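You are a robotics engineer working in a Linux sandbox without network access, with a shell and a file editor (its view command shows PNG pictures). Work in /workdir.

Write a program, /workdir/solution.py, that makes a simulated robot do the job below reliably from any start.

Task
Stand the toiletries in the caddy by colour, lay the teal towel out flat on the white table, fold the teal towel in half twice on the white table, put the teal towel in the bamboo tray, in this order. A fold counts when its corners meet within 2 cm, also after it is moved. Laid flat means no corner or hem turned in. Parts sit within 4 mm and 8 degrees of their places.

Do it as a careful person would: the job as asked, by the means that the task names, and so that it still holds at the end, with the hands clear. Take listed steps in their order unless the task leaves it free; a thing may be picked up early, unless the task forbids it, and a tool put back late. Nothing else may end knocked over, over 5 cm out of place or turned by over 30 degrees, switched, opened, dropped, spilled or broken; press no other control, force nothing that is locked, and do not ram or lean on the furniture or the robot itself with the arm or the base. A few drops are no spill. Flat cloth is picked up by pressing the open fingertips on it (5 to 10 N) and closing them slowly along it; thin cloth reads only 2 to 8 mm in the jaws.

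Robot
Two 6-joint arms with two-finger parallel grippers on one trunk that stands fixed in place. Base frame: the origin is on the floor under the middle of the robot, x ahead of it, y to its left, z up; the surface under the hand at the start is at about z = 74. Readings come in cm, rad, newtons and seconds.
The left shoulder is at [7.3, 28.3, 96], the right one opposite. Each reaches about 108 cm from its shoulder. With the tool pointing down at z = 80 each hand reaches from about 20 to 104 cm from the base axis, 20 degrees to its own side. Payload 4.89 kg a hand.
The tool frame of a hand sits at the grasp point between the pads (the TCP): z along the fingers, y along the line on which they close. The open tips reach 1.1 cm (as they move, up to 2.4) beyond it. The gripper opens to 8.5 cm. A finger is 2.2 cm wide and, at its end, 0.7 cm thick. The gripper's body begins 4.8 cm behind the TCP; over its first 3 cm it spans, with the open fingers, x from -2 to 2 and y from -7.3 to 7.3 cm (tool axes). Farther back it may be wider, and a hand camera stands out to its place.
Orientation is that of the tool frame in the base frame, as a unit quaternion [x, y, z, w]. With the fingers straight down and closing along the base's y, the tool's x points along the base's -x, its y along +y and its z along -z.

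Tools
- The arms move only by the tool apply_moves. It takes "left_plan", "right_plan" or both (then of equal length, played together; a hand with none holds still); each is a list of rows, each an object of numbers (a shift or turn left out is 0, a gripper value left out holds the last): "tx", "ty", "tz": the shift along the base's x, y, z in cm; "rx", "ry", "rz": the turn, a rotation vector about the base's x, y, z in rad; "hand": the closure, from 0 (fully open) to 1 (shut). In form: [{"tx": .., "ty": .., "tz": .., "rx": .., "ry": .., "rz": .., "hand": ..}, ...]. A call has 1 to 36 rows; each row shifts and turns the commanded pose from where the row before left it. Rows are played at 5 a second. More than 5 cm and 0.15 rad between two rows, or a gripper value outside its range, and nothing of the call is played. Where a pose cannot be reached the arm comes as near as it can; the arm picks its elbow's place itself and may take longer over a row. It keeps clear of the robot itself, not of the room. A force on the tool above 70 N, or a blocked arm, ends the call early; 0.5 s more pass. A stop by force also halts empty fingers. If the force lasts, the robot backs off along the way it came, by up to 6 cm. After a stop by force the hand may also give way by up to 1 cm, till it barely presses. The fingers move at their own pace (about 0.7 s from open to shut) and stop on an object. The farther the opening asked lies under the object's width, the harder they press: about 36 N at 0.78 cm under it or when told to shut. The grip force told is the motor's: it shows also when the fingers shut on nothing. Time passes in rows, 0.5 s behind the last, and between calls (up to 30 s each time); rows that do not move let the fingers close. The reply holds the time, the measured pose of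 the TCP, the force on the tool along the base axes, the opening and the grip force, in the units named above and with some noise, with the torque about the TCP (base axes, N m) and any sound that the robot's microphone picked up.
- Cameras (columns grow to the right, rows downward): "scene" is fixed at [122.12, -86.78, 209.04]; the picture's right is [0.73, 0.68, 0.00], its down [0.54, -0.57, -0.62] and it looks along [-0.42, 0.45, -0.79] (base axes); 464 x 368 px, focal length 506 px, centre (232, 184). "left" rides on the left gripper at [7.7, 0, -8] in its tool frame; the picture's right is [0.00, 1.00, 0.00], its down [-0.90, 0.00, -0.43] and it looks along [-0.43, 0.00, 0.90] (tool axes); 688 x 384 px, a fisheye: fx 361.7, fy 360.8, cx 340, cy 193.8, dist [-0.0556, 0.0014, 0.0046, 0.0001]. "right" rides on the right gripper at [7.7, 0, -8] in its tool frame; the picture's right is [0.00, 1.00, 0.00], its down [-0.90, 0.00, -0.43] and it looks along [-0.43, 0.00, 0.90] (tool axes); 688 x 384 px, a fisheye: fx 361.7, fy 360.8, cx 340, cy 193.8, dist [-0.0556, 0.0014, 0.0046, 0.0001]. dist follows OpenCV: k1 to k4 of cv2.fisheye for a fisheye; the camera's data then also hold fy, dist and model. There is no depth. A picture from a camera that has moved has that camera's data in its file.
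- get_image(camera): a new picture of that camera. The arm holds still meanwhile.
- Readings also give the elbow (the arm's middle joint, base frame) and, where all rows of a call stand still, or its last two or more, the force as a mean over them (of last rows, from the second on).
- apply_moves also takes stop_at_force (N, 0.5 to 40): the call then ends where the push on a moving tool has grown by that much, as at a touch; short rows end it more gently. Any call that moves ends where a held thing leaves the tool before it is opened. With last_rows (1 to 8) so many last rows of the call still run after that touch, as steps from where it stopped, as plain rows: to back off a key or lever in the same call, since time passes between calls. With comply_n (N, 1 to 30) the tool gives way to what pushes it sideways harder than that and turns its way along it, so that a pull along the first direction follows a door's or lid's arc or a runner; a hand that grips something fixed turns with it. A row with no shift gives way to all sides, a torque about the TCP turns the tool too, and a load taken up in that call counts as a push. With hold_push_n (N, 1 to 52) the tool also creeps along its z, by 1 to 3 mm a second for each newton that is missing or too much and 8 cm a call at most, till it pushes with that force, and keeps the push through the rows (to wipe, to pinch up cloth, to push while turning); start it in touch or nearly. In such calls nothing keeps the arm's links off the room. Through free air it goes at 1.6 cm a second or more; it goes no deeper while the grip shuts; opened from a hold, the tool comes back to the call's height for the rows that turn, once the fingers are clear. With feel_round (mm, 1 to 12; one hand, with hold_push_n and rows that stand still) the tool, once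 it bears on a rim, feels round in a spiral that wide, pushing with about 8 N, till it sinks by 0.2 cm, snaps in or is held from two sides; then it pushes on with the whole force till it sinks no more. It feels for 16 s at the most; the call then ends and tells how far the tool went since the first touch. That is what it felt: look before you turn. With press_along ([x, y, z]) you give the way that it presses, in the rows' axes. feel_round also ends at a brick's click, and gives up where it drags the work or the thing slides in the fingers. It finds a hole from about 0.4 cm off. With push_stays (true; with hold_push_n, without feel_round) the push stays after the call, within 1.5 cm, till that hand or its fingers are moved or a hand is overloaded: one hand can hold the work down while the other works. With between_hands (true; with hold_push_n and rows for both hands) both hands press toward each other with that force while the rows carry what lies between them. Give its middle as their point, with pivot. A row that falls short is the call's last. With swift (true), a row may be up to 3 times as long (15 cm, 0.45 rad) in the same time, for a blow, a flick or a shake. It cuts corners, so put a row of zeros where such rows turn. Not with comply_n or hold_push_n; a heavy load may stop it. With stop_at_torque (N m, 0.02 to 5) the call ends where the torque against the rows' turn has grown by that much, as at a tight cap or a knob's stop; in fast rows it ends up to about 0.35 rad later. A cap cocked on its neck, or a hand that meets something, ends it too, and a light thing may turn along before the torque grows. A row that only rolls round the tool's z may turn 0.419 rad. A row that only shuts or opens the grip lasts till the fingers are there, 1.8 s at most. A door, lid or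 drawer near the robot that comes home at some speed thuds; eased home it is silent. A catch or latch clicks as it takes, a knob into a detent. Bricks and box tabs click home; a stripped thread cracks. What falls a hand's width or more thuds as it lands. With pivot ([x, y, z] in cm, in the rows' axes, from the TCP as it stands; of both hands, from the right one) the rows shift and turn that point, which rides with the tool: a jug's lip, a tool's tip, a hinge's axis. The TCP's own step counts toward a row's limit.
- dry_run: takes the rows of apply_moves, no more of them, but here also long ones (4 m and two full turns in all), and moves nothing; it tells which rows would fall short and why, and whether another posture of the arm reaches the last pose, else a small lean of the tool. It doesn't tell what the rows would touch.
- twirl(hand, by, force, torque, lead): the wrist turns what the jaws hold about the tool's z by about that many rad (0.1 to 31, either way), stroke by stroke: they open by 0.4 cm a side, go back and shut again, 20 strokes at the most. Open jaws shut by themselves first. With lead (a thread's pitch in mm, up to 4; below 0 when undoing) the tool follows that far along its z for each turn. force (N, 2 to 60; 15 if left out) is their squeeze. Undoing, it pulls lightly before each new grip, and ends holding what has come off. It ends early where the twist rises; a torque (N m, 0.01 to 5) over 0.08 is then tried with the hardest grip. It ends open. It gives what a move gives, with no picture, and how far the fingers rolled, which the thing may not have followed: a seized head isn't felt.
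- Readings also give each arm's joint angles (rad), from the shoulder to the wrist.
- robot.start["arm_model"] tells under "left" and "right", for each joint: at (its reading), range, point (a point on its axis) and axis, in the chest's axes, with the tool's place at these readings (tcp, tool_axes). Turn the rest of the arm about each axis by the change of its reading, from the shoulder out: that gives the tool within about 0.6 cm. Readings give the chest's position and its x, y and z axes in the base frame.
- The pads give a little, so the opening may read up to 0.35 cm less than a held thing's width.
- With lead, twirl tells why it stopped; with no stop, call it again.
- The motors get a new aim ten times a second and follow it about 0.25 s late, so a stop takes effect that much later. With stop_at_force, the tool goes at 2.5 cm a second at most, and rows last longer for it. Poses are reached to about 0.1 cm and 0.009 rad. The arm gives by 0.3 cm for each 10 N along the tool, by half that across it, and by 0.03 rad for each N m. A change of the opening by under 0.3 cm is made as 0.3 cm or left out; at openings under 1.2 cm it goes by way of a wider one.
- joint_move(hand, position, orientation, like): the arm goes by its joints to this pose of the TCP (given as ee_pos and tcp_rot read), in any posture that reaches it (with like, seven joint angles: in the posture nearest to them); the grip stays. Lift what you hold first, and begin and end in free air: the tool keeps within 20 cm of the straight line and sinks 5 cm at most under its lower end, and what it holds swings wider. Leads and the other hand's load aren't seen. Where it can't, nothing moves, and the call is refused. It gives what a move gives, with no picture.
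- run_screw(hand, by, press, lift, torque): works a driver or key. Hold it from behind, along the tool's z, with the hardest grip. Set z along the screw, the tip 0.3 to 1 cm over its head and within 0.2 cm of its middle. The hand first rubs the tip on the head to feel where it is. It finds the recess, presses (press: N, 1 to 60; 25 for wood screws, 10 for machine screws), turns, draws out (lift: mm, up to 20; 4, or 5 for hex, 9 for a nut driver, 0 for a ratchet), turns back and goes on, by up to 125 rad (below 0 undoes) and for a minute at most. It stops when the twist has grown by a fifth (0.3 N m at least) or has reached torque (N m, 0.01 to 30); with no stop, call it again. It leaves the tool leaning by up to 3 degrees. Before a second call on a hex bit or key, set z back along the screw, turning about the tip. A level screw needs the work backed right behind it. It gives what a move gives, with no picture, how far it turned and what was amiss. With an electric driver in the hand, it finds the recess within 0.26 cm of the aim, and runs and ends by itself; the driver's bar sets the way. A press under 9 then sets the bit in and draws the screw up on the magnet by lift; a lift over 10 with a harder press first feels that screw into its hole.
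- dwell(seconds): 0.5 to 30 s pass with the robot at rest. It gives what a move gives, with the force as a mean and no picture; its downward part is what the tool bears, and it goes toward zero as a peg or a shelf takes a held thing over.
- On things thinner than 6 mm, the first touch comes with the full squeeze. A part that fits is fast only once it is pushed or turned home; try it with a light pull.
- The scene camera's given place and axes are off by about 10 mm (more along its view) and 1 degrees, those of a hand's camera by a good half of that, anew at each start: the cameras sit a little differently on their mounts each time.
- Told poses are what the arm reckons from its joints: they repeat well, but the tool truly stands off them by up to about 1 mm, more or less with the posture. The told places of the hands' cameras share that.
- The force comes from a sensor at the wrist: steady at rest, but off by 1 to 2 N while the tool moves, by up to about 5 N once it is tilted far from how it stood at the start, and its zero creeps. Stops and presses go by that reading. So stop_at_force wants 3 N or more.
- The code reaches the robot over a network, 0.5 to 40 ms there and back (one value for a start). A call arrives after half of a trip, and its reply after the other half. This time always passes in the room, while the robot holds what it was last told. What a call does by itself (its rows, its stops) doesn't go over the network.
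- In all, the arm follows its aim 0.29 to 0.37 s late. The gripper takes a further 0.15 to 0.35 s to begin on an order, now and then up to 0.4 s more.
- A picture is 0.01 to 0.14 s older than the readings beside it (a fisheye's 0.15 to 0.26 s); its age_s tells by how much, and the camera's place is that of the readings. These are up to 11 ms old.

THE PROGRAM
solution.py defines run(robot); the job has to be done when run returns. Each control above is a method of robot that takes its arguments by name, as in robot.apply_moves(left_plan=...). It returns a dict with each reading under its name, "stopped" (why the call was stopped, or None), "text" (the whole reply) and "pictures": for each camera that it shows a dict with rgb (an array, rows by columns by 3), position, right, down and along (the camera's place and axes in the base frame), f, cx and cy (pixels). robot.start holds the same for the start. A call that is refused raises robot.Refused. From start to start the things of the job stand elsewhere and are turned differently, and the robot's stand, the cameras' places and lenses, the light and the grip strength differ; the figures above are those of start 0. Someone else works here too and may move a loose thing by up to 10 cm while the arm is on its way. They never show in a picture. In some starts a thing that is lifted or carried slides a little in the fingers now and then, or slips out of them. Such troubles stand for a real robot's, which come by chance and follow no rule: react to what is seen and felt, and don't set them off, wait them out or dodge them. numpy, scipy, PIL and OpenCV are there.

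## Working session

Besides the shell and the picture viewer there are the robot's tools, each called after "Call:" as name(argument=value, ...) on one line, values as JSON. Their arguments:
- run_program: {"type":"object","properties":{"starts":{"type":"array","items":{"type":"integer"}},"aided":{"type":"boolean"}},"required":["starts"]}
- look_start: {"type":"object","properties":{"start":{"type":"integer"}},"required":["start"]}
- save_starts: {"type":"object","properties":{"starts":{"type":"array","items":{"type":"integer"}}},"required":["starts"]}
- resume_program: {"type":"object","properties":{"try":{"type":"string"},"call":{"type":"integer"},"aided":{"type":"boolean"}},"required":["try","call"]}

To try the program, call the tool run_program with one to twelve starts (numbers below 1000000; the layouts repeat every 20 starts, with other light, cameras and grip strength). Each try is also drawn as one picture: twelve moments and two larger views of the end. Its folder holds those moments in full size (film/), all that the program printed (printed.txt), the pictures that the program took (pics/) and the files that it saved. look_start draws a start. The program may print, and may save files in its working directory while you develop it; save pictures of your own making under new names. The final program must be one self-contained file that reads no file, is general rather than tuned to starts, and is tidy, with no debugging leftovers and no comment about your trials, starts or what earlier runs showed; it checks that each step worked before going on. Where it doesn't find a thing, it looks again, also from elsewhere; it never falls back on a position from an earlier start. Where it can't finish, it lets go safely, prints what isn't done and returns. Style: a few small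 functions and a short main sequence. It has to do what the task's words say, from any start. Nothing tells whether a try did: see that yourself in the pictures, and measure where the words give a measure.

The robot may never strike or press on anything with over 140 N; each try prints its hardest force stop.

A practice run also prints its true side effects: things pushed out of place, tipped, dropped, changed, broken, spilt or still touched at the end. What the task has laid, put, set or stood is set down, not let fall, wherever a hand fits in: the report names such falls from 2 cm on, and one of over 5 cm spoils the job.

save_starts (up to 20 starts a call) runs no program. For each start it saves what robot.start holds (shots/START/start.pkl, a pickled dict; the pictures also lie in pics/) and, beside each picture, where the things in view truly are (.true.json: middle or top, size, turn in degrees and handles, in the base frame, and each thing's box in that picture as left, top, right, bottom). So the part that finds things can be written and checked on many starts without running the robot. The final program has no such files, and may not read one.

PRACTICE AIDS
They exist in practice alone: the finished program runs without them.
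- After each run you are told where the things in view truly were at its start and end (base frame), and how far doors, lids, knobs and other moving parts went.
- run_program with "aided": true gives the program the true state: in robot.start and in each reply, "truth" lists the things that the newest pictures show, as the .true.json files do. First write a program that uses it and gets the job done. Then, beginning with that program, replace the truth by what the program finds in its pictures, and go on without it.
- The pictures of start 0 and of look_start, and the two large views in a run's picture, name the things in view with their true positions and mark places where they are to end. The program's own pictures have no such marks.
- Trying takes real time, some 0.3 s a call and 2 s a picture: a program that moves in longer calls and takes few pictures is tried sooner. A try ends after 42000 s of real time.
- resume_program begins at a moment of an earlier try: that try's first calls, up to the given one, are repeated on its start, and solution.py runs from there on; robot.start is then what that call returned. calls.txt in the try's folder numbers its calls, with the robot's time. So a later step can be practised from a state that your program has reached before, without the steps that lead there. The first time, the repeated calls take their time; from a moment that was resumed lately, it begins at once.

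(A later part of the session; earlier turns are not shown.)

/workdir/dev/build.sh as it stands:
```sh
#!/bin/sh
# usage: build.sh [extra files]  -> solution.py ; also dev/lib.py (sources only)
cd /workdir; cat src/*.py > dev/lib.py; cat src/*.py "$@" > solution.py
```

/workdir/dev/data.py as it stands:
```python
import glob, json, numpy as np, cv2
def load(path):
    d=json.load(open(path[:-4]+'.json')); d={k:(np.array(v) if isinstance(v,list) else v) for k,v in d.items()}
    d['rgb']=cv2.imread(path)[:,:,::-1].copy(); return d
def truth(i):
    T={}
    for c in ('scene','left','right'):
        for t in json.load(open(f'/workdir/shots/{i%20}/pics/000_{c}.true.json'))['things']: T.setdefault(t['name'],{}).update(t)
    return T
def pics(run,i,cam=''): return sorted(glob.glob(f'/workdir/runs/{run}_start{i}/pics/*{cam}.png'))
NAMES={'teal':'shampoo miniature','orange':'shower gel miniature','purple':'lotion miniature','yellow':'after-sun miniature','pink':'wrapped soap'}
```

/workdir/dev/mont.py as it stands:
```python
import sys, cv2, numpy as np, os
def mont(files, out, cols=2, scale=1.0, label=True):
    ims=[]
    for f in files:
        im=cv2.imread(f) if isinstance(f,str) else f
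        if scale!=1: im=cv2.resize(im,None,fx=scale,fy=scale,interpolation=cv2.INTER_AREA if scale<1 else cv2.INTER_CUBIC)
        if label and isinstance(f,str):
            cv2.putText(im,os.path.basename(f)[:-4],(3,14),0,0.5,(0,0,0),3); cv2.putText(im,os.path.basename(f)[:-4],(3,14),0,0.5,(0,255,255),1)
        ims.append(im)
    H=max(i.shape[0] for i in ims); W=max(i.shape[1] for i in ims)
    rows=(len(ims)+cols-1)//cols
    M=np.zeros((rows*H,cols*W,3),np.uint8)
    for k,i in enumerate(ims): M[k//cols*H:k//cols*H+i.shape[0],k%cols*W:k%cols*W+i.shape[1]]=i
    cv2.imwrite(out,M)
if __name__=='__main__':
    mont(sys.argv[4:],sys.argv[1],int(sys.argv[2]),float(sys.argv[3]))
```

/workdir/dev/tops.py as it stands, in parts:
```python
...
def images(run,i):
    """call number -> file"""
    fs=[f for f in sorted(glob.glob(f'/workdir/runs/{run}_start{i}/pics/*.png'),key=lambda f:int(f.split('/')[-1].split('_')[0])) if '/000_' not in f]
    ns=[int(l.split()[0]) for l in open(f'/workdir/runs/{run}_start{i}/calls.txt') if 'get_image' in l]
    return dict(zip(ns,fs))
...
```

```bash
cd /workdir/dev; sh build.sh; python3 tops.py 008 TOWEL,STRIP 0,1,2,3,4,5,6,7,8,10 5
```

```text
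(no output)
```

View /workdir/dev/m.png

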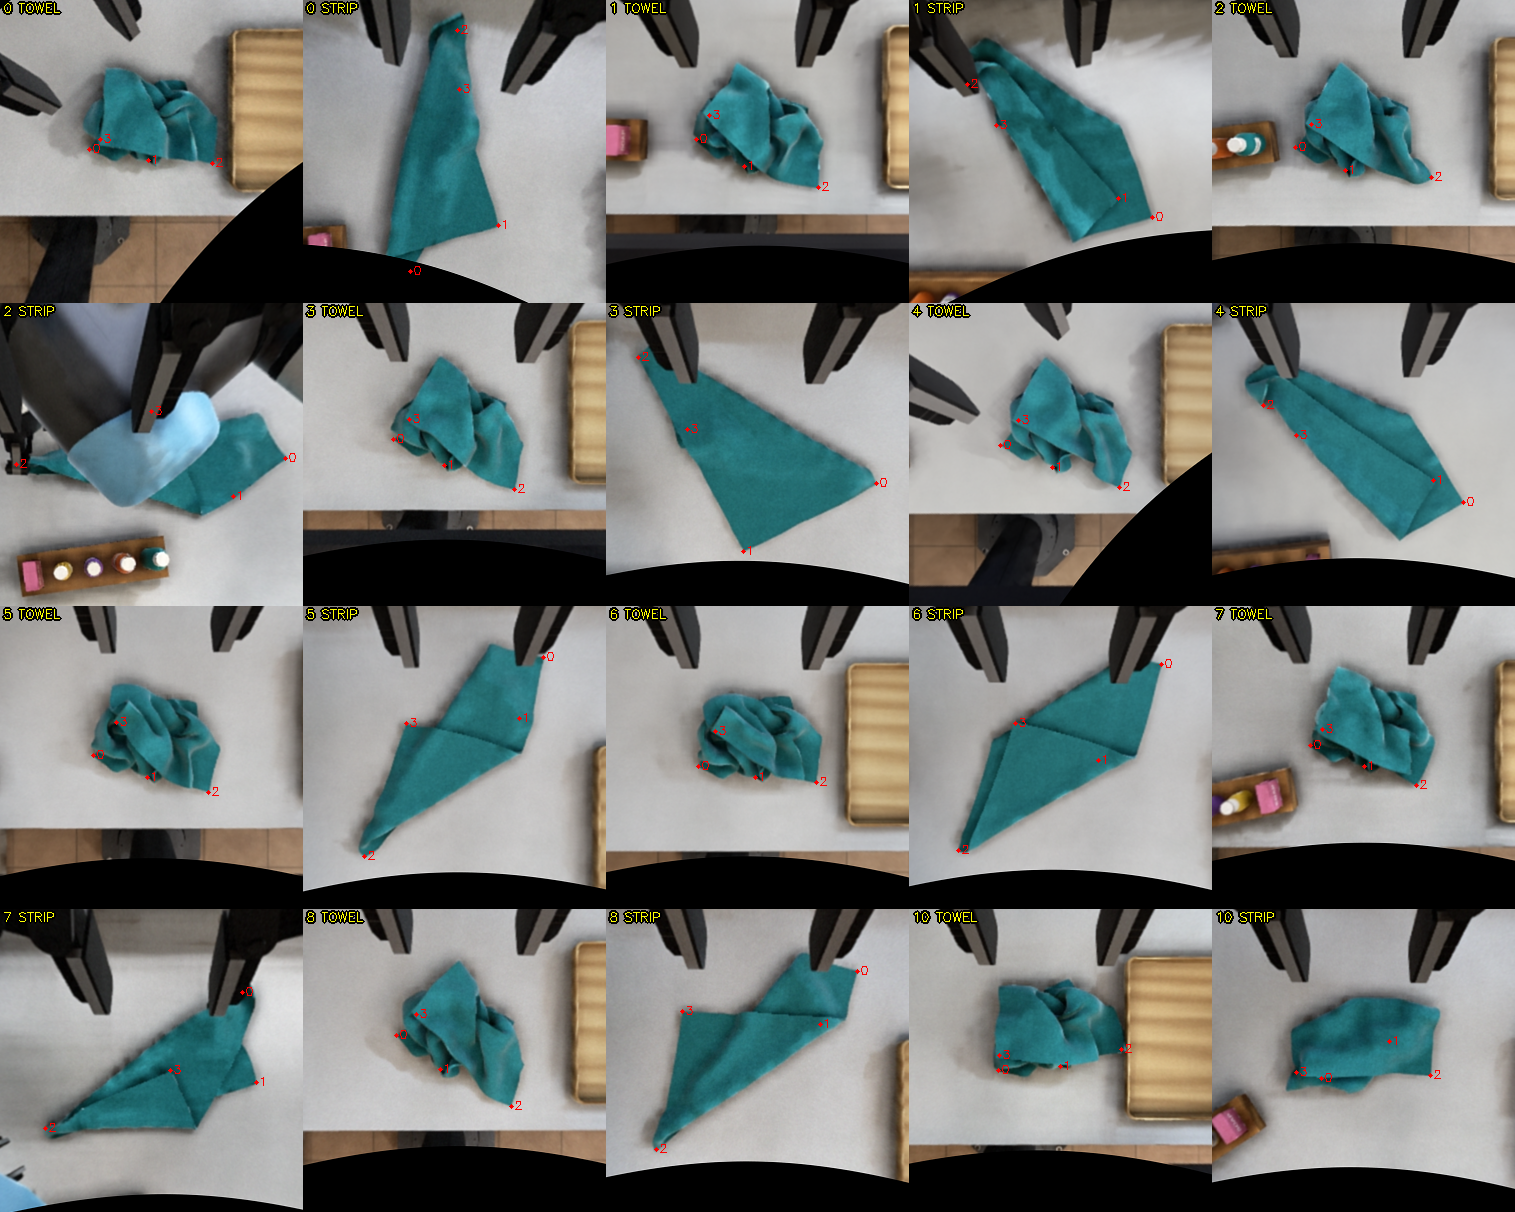

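```bash
cd /workdir/dev; cat mont.py; python3 - <<'E'
import sys; sys.path.insert(0,'/workdir/dev')
from tops import *
im=images('009',6); ks=[k for k in sorted(im) if 'scene' not in im[k]]
print([(k,im[k].split('/')[-1]) for k in ks][:14])
sel=[0,1,2,3,4,5,16,17,24,25,26,27]
ims=[cv2.resize(cv2.imread(im[ks[k]])[40:,120:570],None,fx=0.85,fy=0.85) for k in sel]
mont(ims,'m.png',4)
E
sed -n 1,75p ../src/e_items.py
```

```text
import sys, cv2, numpy as np, os
def mont(files, out, cols=2, scale=1.0, label=True):
    ims=[]
    for f in files:
        im=cv2.imread(f) if isinstance(f,str) else f
        if scale!=1: im=cv2.resize(im,None,fx=scale,fy=scale,interpolation=cv2.INTER_AREA if scale<1 else cv2.INTER_CUBIC)
        if label and isinstance(f,str):
            cv2.putText(im,os.path.basename(f)[:-4],(3,14),0,0.5,(0,0,0),3); cv2.putText(im,os.path.basename(f)[:-4],(3,14),0,0.5,(0,255,255),1)
        ims.append(im)
    H=max(i.shape[0] for i in ims); W=max(i.shape[1] for i in ims)
    rows=(len(ims)+cols-1)//cols
    M=np.zeros((rows*H,cols*W,3),np.uint8)
    for k,i in enumerate(ims): M[k//cols*H:k//cols*H+i.shape[0],k%cols*W:k%cols*W+i.shape[1]]=i
    cv2.imwrite(out,M)
if __name__=='__main__':
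    mont(sys.argv[4:],sys.argv[1],int(sys.argv[2]),float(sys.argv[3]))
[(8, '378_right.png'), (10, '383_right.png'), (17, '394_right.png'), (20, '400_right.png'), (27, '413_right.png'), (30, '418_right.png'), (36, '431_right.png'), (39, '436_right.png'), (45, '452_right.png'), (48, '457_right.png'), (57, '466_right.png'), (67, '471_right.png'), (73, '486_right.png'), (76, '491_right.png')]


# ---------------------------------------------------------------- getting to know the room

PARKED = {LEFT: [56, 27, 110, 0, 0], RIGHT: [50, -33, 108, 0, 0]}
GRIP_HEIGHT = 4.2    # the fingertips, above a toiletry's foot


def survey(arms):
    """Find the table and what is on it, and learn how the hand cameras truly sit."""
    room = arms.room
    views = [View(arms.robot.start["pictures"][hand]) for hand in BOTH]
    for x, y, pitch in ((46, 23, 0.6), (58, 24, 0.3), (50, 16, 0.0), (42, 20, 0.3)):
        arms.move({hand: [[x, y * SIDE[hand], 108, 0, pitch]] for hand in BOTH})
        views += [arms.look(hand) for hand in BOTH]
        find_table(room, views)
        find_vase(room, views)
        room.tray, room.caddy = find_tray(room, views), find_caddy(room, views[::2])
        if len(views) > 4 and room.tray is not None and room.caddy is not None:
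            break
    else:
        raise Trouble("the tray or the caddy is not to be seen")
    calibrate(arms, RIGHT, ((45, 1.2, 0, 0), (30, 1.6, 0, 6), (32, 0, 0.44, -5), (35, -1.6, 0.7, 0)))
    arms.travel({RIGHT: PARKED[RIGHT]})
    views = views[::2] + calibrate(arms, LEFT, ((38, 0, 0.44, 0), (25, 2.0, 0.44, 7), (25, 0, 0.2, -7),
                                                (25, -0.8, 0, 7), (25, -2.0, 0.44, -7)))
    for view in views:
        view.remount(arms.mount[LEFT])
    for name in SIZES:
        remember(room, name, max((find_item(room, view, name) for view in views), key=lambda found: found[1])[0])


def calibrate(arms, hand, stands):
    """Look at the caddy from these distances, yaws, pitches and offsets, and fit the camera's mount."""
    room = arms.room
    if hand == RIGHT:
        arms.travel({LEFT: [66, 28, 112, 0, 0]})
    for _ in range(3):
        views = [arms.inspect(hand, on_caddy(room.caddy, [0, 0]) + aside * lifted(unit(yaw + np.pi / 2), 0),
                              distance, yaw, pitch) for distance, yaw, pitch, aside in stands]
        frame = find_caddy(room, views[-2:])
        frame, mount, counts = fit_caddy(views, room.caddy if frame is None else frame, np.zeros(6), (20, 10, 4, 2))
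        log("cal", hand, mount[:3], np.degrees(mount[3:]), counts, caddy_error(frame))  #D
        if max(counts) > 90:
            set_caddy(room, frame)
        if sorted(counts)[1] > 90:
            arms.mount[hand] = mount
            return views
    raise Trouble(f"the {hand} camera does not get a good look at the caddy")


def set_caddy(room, frame):
    room.caddy = frame
    room.posts["caddy"] = box_posts(frame, CADDY_SIZE, CADDY_TOP, 1.8)
    for name, item in room.items.items():
        if item.seated:
            remember(room, name, seat(room, name))


def remember(room, name, item):
    room.items.pop(name, None) if item is None else room.items.update({name: item})
    room.posts[name] = np.zeros((0, 4)) if item is None else item.posts()


def seat(room, name):
    """The toiletry as it stands in its own place in the caddy."""
    item = Item(name, on_caddy(room.caddy, [PLACES[name], 0], CADDY_FLOOR),
                Rotation.from_euler("z", room.caddy[2]).as_matrix())
    item.seated = True
    return item


def track_caddy(arms, view):
    """Correct the caddy's place by this view, or look for it anew. Returns whether it was where expected."""
    room = arms.room
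```

View /workdir/dev/m.png

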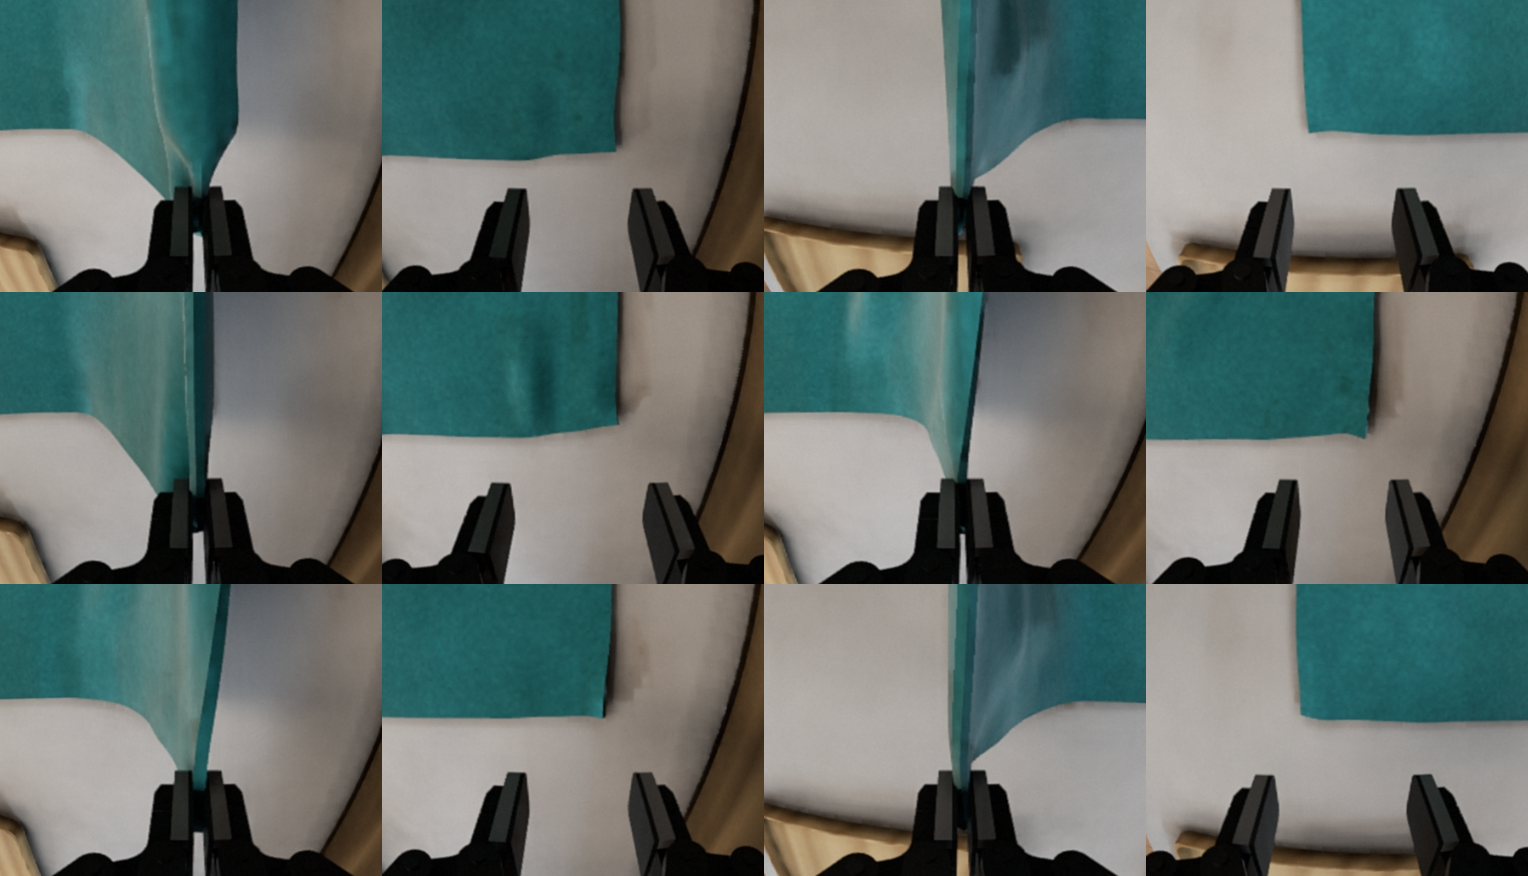

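```bash
cd /workdir; sed -n 72,300p src/e_items.py; cat dev/t_l.py | head -30; cat dev/data.py
```

```text
def track_caddy(arms, view):
    """Correct the caddy's place by this view, or look for it anew. Returns whether it was where expected."""
    room = arms.room
    frame, _, (count,) = fit_caddy([view], room.caddy, reaches=(6, 3, 2))
    log("   caddy", count, caddy_error(frame))  #D
    if count >= 40:
        set_caddy(room, frame)
        return True
    for yaw in (0, 1.2, -1.2):
        view = arms.inspect(LEFT, on_caddy(room.caddy, [0, 0]), 40, yaw, 0.2, floor=CRUISE_Z + 3)
        frame = find_caddy(room, [view])
        if frame is not None:
            frame, _, (count,) = fit_caddy([view], frame)
            if count >= 50:
                there = norm(frame - room.caddy) < 0.5
                set_caddy(room, frame)
                return there
    raise Trouble("the caddy is not to be seen")


def locate(arms, name):
    """Find a toiletry on the table and fix its place from two sides: where it was last seen, else anywhere."""
    room = arms.room
    spots = [[x, y] for y in (0.8, 0.55, 0.25) for x in (0.25, 0.7)] * TABLE_SIZE + room.low
    stands = [(lifted(spot, TABLE_Z), 42, 0) for spot in spots]
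    if name in room.items:
        stands = [(room.items[name].middle(), distance, yaw) for distance, yaw in ((23, 0.7), (38, -0.5))] + stands
    for point, distance, yaw in stands:
        views = [arms.inspect(LEFT, point, distance, yaw, -0.1)]
        item = find_item(room, views[0], name)[0]
        for turn in (-1.5, 1.5, -0.7):
            if item is None:
                break
            views.append(arms.inspect(LEFT, item.middle(), 22, yaw + turn, -0.1))
            again = find_item(room, views[-1], name)[0]
            for guess in (again, item) if again else (item,):
                both, score = fit_item(views[-2:], guess, (6, 4, 2))
                log("   both", round(score, 2), both.stands(), item_error(both))  #D
                if score > 0.42 and (both.stands() or again and not (item.stands() or again.stands())):
                    remember(room, name, both)
                    return both
            item = again or item
    raise Trouble(f"the {name} toiletry is not to be seen")


# ---------------------------------------------------------------- standing the toiletries in the caddy

def way_down(arms, item, poses, widths):
    """For each pose that grips this item, the clearance on the way down to it with these openings."""
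    but = (item.name, "caddy") if item.seated else (item.name,)
    return np.array([min(arms.room.clearance(LEFT, [raised(pose, up) for up in (0, 3, 7, 13)], width, but).min(), 1.6)
                     for pose, width in zip(poses, np.broadcast_to(widths, len(poses)))])


def upright_grips(item, pitch):
    """Poses that grip a standing item at this pitch, and the width that each holds."""
    step = np.pi / 2 if item.name == SOAP else np.pi / 12
    yaws = np.arange(-np.pi, np.pi, step) + heading(item.axes[:, 0]) % step * (item.name == SOAP)
    across = np.abs(np.sin(yaws - heading(item.axes[:, 0]))) > 0.7
    return (np.array([[*item.at([0, 0, GRIP_HEIGHT]), yaw, pitch] for yaw in yaws]),
            np.where(across, item.size[0], item.size[1]))


def plan_grip(arms, item, pitches=(0, 0.2, 0.4, -0.2, 0.6, -0.4)):
    """The best way to take a standing item and put it in its place: clearance, both poses and the width held."""
    best, goal = None, seat(arms.room, item.name)
    for pitch in pitches:
        (takes, widths), (puts, put_widths) = upright_grips(item, pitch), upright_grips(goal, pitch)
        take_gaps, put_gaps = way_down(arms, item, takes, widths + 2.2), way_down(arms, goal, puts, put_widths + 1.0)
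        gaps = np.minimum.outer(take_gaps, put_gaps) - 9 * np.not_equal.outer(widths, put_widths)
        turns = np.abs(np.subtract.outer(takes[:, 3], puts[:, 3])) + np.abs(takes[:, 3:4]) + np.abs(puts[:, 3])
        scores = gaps + 0.2 * np.add.outer(take_gaps, put_gaps) - 0.8 * abs(pitch) - 0.04 * turns + 0.2 * put_widths
        i, j = np.unravel_index(scores.argmax(), scores.shape)
        if best is None or scores[i, j] > best[0]:
            best = scores[i, j], gaps[i, j], takes[i], puts[j], widths[i]
    return best[1:]


def holds(arms, width):
    return abs(arms.width(LEFT) - width + 0.1) < 0.45


def let_go(arms, width):
    """Open a little, so that the item can right itself between the fingers, and rise."""
    arms.grip([LEFT], [width + 0.3] * 3 + [width + 1.0])
    arms.move({LEFT: [at_height(arms.pose[LEFT], max(CRUISE_Z, arms.pose[LEFT][2]))]}, step=2.0)


def take(arms, item, pose, width):
    """Grip the item, if a last look finds it still in its place. Returns whether it is held."""
    opening = min(width + 2.2, OPEN)
    arms.travel({LEFT: raised(pose, 9)}, width=opening)
    seen, score = fit_item([arms.look(LEFT)], item, (8, 4, 2))
    log("   over", round(score, 2), item_error(seen))  #D
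    if score < 0.12 or norm(seen.middle() - item.middle()) > 0.7:
        return False
    if not arms.move({LEFT: [pose]}, step=1.5, stop_at_force=5):
        arms.grip([LEFT], np.linspace(width + 1.4, width - 0.8, 6))
        log("   grip", arms.width(LEFT), width)  #D
        if holds(arms, width):
            return True
    let_go(arms, opening - 1.0)
    return False


def set_down(arms, pose, width):
    """Stand the held item on the table by this pose, feeling for the table."""
    arms.travel({LEFT: raised(pose, 3)}, step=2.5)
    if holds(arms, width):
        arms.move({LEFT: [raised(pose, -1)]}, step=0.2, stop_at_force=4)
    let_go(arms, width)


def rim_contact(arms):
    """Press the held item lightly on what stops it, and tell from the torque where on its foot that is."""
    loads = []
    for by in (-0.13, 0.55):
        arms.move({LEFT: [raised(arms.pose[LEFT], by)]})
        arms.reply = arms.robot.dwell(seconds=0.5)
        loads.append(np.r_[arms.force(LEFT), arms.reply["left_ft_torque"]])
    force, torque = np.split(loads[0] - loads[1], 2)
    foot = TIP * tool_axes(arms.pose[LEFT])[:, 2] - GRIP_HEIGHT * UP
    log("      load", force, torque)  #D
    return np.cross(UP, 100 * torque - np.cross(foot, force))[:2] / max(force[2], 1) * (force[2] > 1)


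def ease_in(arms, name, pose, width):
    """Lower the item into its hole; where it meets the rim, lift it and shift away from there."""
    rim = pose[2] + CADDY_TOP - CADDY_FLOOR
    pose, last = raised(pose, -0.5), np.zeros(2)
    for _ in range(14):
        arms.move({LEFT: [at_height(pose, arms.pose[LEFT][2])]})
        arms.move({LEFT: [pose]}, step=0.15, stop_at_force=4)
        log("   down", round(arms.pose[LEFT][2] - rim, 2), truth_offset(name))  #D
        if not holds(arms, width):
            return False
        if arms.pose[LEFT][2] < rim - 1.0:
            arms.grip([LEFT], [width - 0.8] * 3, hold_push_n=4, press_along=[0, 0, -1])
            return True
        contact = turned(rim_contact(arms), -arms.room.caddy[2]) / SIZES[name][:2]
        away = -contact / (norm(contact) + 1e-6)
        log("      away", away, contact)  #D
        pose[:2] += turned(away * (0.17 if away @ last > 0.7 else 0.1), arms.room.caddy[2])
        last = away
    arms.move({LEFT: [at_height(arms.pose[LEFT], CRUISE_Z)]}, step=2.0)
    return False


def stow(arms, item):
    """Take a standing item to its place in the caddy. Returns whether it went home."""
    room, name = arms.room, item.name
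    gap, pose, put, width = plan_grip(arms, item)
    log(name, item_error(item), "gap", round(gap, 2), pose, put, width)  #D
    if not take(arms, item, pose, width):
        return False
    before = room.caddy
    arms.travel({LEFT: at_height(put, CRUISE_Z)}, step=2.2)
    for above in (5.0, 1.3):
        if holds(arms, width) and track_caddy(arms, arms.look(LEFT)):
            put = np.r_[seat(room, name).at([0, 0, GRIP_HEIGHT]), put[3] + wrap(room.caddy[2] - before[2]), put[4]]
            before = room.caddy
            arms.move({LEFT: [at_height(put, CRUISE_Z)]} if arms.pose[LEFT][2] > CRUISE_Z - 1 else
                      {LEFT: [at_height(put, arms.pose[LEFT][2])]}, step=2.2)
            arms.move({LEFT: [at_height(put, CADDY_TOP + GRIP_HEIGHT + above)]}, step=1.0, stop_at_force=5)
        else:
            break
    else:
        if ease_in(arms, name, put, width):
            let_go(arms, width)
            return True
    set_down(arms, pose, width) if holds(arms, width) else let_go(arms, width)
    return False


def stand_up(arms, item):
    """Take a lying item by a slanted grip, swing it upright, and stand it on a free spot."""
    room, width, plans = arms.room, item.size[1 if abs(item.axes[2, 0]) > 0.7 else 0], []
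    spots = grid([35, -5], [80, 35], 7).reshape(-1, 2)
    spots = spots[room.free_gap(spots) > 8]
    for lean, sense in itertools.product((0.8, 0.6, 0.4), (1, -1)):
        point = item.at([0, 0, GRIP_HEIGHT - 0.8])
        pose = np.r_[point[:2], max(TABLE_Z + 0.5 + lean * 0.8, point[2] - 0.6),
                     wrap(heading(sense * item.axes[:, 2])), sense * lean]
        puts = np.array([[*xy, TABLE_Z + GRIP_HEIGHT - 0.8, yaw, sense * (lean - np.pi / 2)]
                         for xy in spots for yaw in np.arange(-3, 3.1, 0.5)])
        gaps = np.min([room.clearance(LEFT, raised(puts, up), width + 1, [item.name]) for up in (0, 14)], 0)
        put = puts[np.argmax(np.minimum(gaps, 3) - 0.02 * norm(puts[:, :2] - point[:2]) - 0.1 * abs(puts[:, 3] - pose[3]))]
        plans.append((min(way_down(arms, item, [pose], width + 2.2)[0], gaps.max()), pose, put))
    gap, pose, put = max(plans, key=lambda plan: plan[0])
    log(item.name, "lies", item_error(item), "gap", round(gap, 2), pose, put)  #D
    if take(arms, item, pose, width):
        set_down(arms, put, width)
        remember(room, item.name, Item(item.name, lifted(put[:2], TABLE_Z), np.eye(3)))


def is_seated(arms, name):
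    """Whether the item's colour shows where it would stand, from two sides."""
    item = seat(arms.room, name)
    for turn in (np.pi / 2, -np.pi / 2):
        view = arms.inspect(LEFT, item.middle(), 24, wrap(arms.room.caddy[2] + turn), 0.0)
        if not track_caddy(arms, view):
            return is_seated(arms, name)
        seen, score = fit_item([view], seat(arms.room, name), (4, 2))
        log("   seated", round(score, 2), seen.foot - item.foot, truth_offset(name))  #D
        if score > 0.1 and norm(seen.foot - seat(arms.room, name).foot) < 0.6:
            return True
    return False


def stand_toiletries(arms):
    room = arms.room
    for _ in range(len(SIZES) + 8):
        left = [name for name in SIZES if name not in room.items or not room.items[name].seated]
        if not left:
            return
        name = max(left, key=lambda name: name in room.items and min(plan_grip(arms, room.items[name])[0], 1.0))
        item = locate(arms, name)
        if not item.stands():
            stand_up(arms, item)
        elif stow(arms, item):
            remember(room, name, seat(room, name))
            if not is_seated(arms, name):
                remember(room, name, None)
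    raise Trouble("the toiletries would not all go into the caddy")
from lib import *
from data import *
import time
np.set_printoptions(precision=1,suppress=True,linewidth=200)
def setup(i):
    T=truth(i); room=Room(); tb=np.array(T['white table']['top'][:2]); room.low,room.high=tb-[34,59],tb+[34,59]
    set_caddy(room,np.r_[T['caddy']['centre'][:2],np.radians(T['caddy']['yaw'])]); room.posts['vase']=np.array([[*(tb+[25,45]),7,89.5]])
    room.tray=np.r_[tb+[-15,-37.5],0]; room.posts['tray']=box_posts(room.tray, TRAY_SIZE, TRAY_RIM, 3.0)
    for k in SIZES: remember(room,k,seat(room,k))
    a=Arms.__new__(Arms); a.room=room; a.pose={h:np.array(PARKED[h],float) for h in BOTH}
    return a,T,tb
if __name__=='__main__':
  for i in (0,7,10):
    a,T,tb=setup(i); c=np.array(T['teal towel']['own_corners'][2]); t0=time.time()
    a.pose[RIGHT]=np.r_[c[:2],75,0.7,0]
    w=lay_ways(a,[RIGHT],[0],0,45,18); print(i,tb,w and w[RIGHT][[1,-1]].round(1).tolist(),round(time.time()-t0,1))
    for L,H in ((25,38),(40,23)):
      for sg in (1,-1):
        t0=time.time(); a.pose={LEFT:np.array([60,tb[1]-8+L/2,95,.7*sg,0]),RIGHT:np.array([60,tb[1]-8-L/2,95,-.7*sg,0])}
        w=lay_ways(a,BOTH[::sg],[np.pi/4+(sg<0)*np.pi,-np.pi/4+(sg<0)*np.pi],L-3.3,H,L); print('   ',L,sg,w and {h[0]:x[[1,-1]].round(1).tolist() for h,x in w.items()},round(time.time()-t0,1))
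import glob, json, numpy as np, cv2
def load(path):
    d=json.load(open(path[:-4]+'.json')); d={k:(np.array(v) if isinstance(v,list) else v) for k,v in d.items()}
    d['rgb']=cv2.imread(path)[:,:,::-1].copy(); return d
def truth(i):
    T={}
    for c in ('scene','left','right'):
        for t in json.load(open(f'/workdir/shots/{i%20}/pics/000_{c}.true.json'))['things']: T.setdefault(t['name'],{}).update(t)
    return T
def pics(run,i,cam=''): return sorted(glob.glob(f'/workdir/runs/{run}_start{i}/pics/*{cam}.png'))
NAMES={'teal':'shampoo miniature','orange':'shower gel miniature','purple':'lotion miniature','yellow':'after-sun miniature','pink':'wrapped soap'}
```

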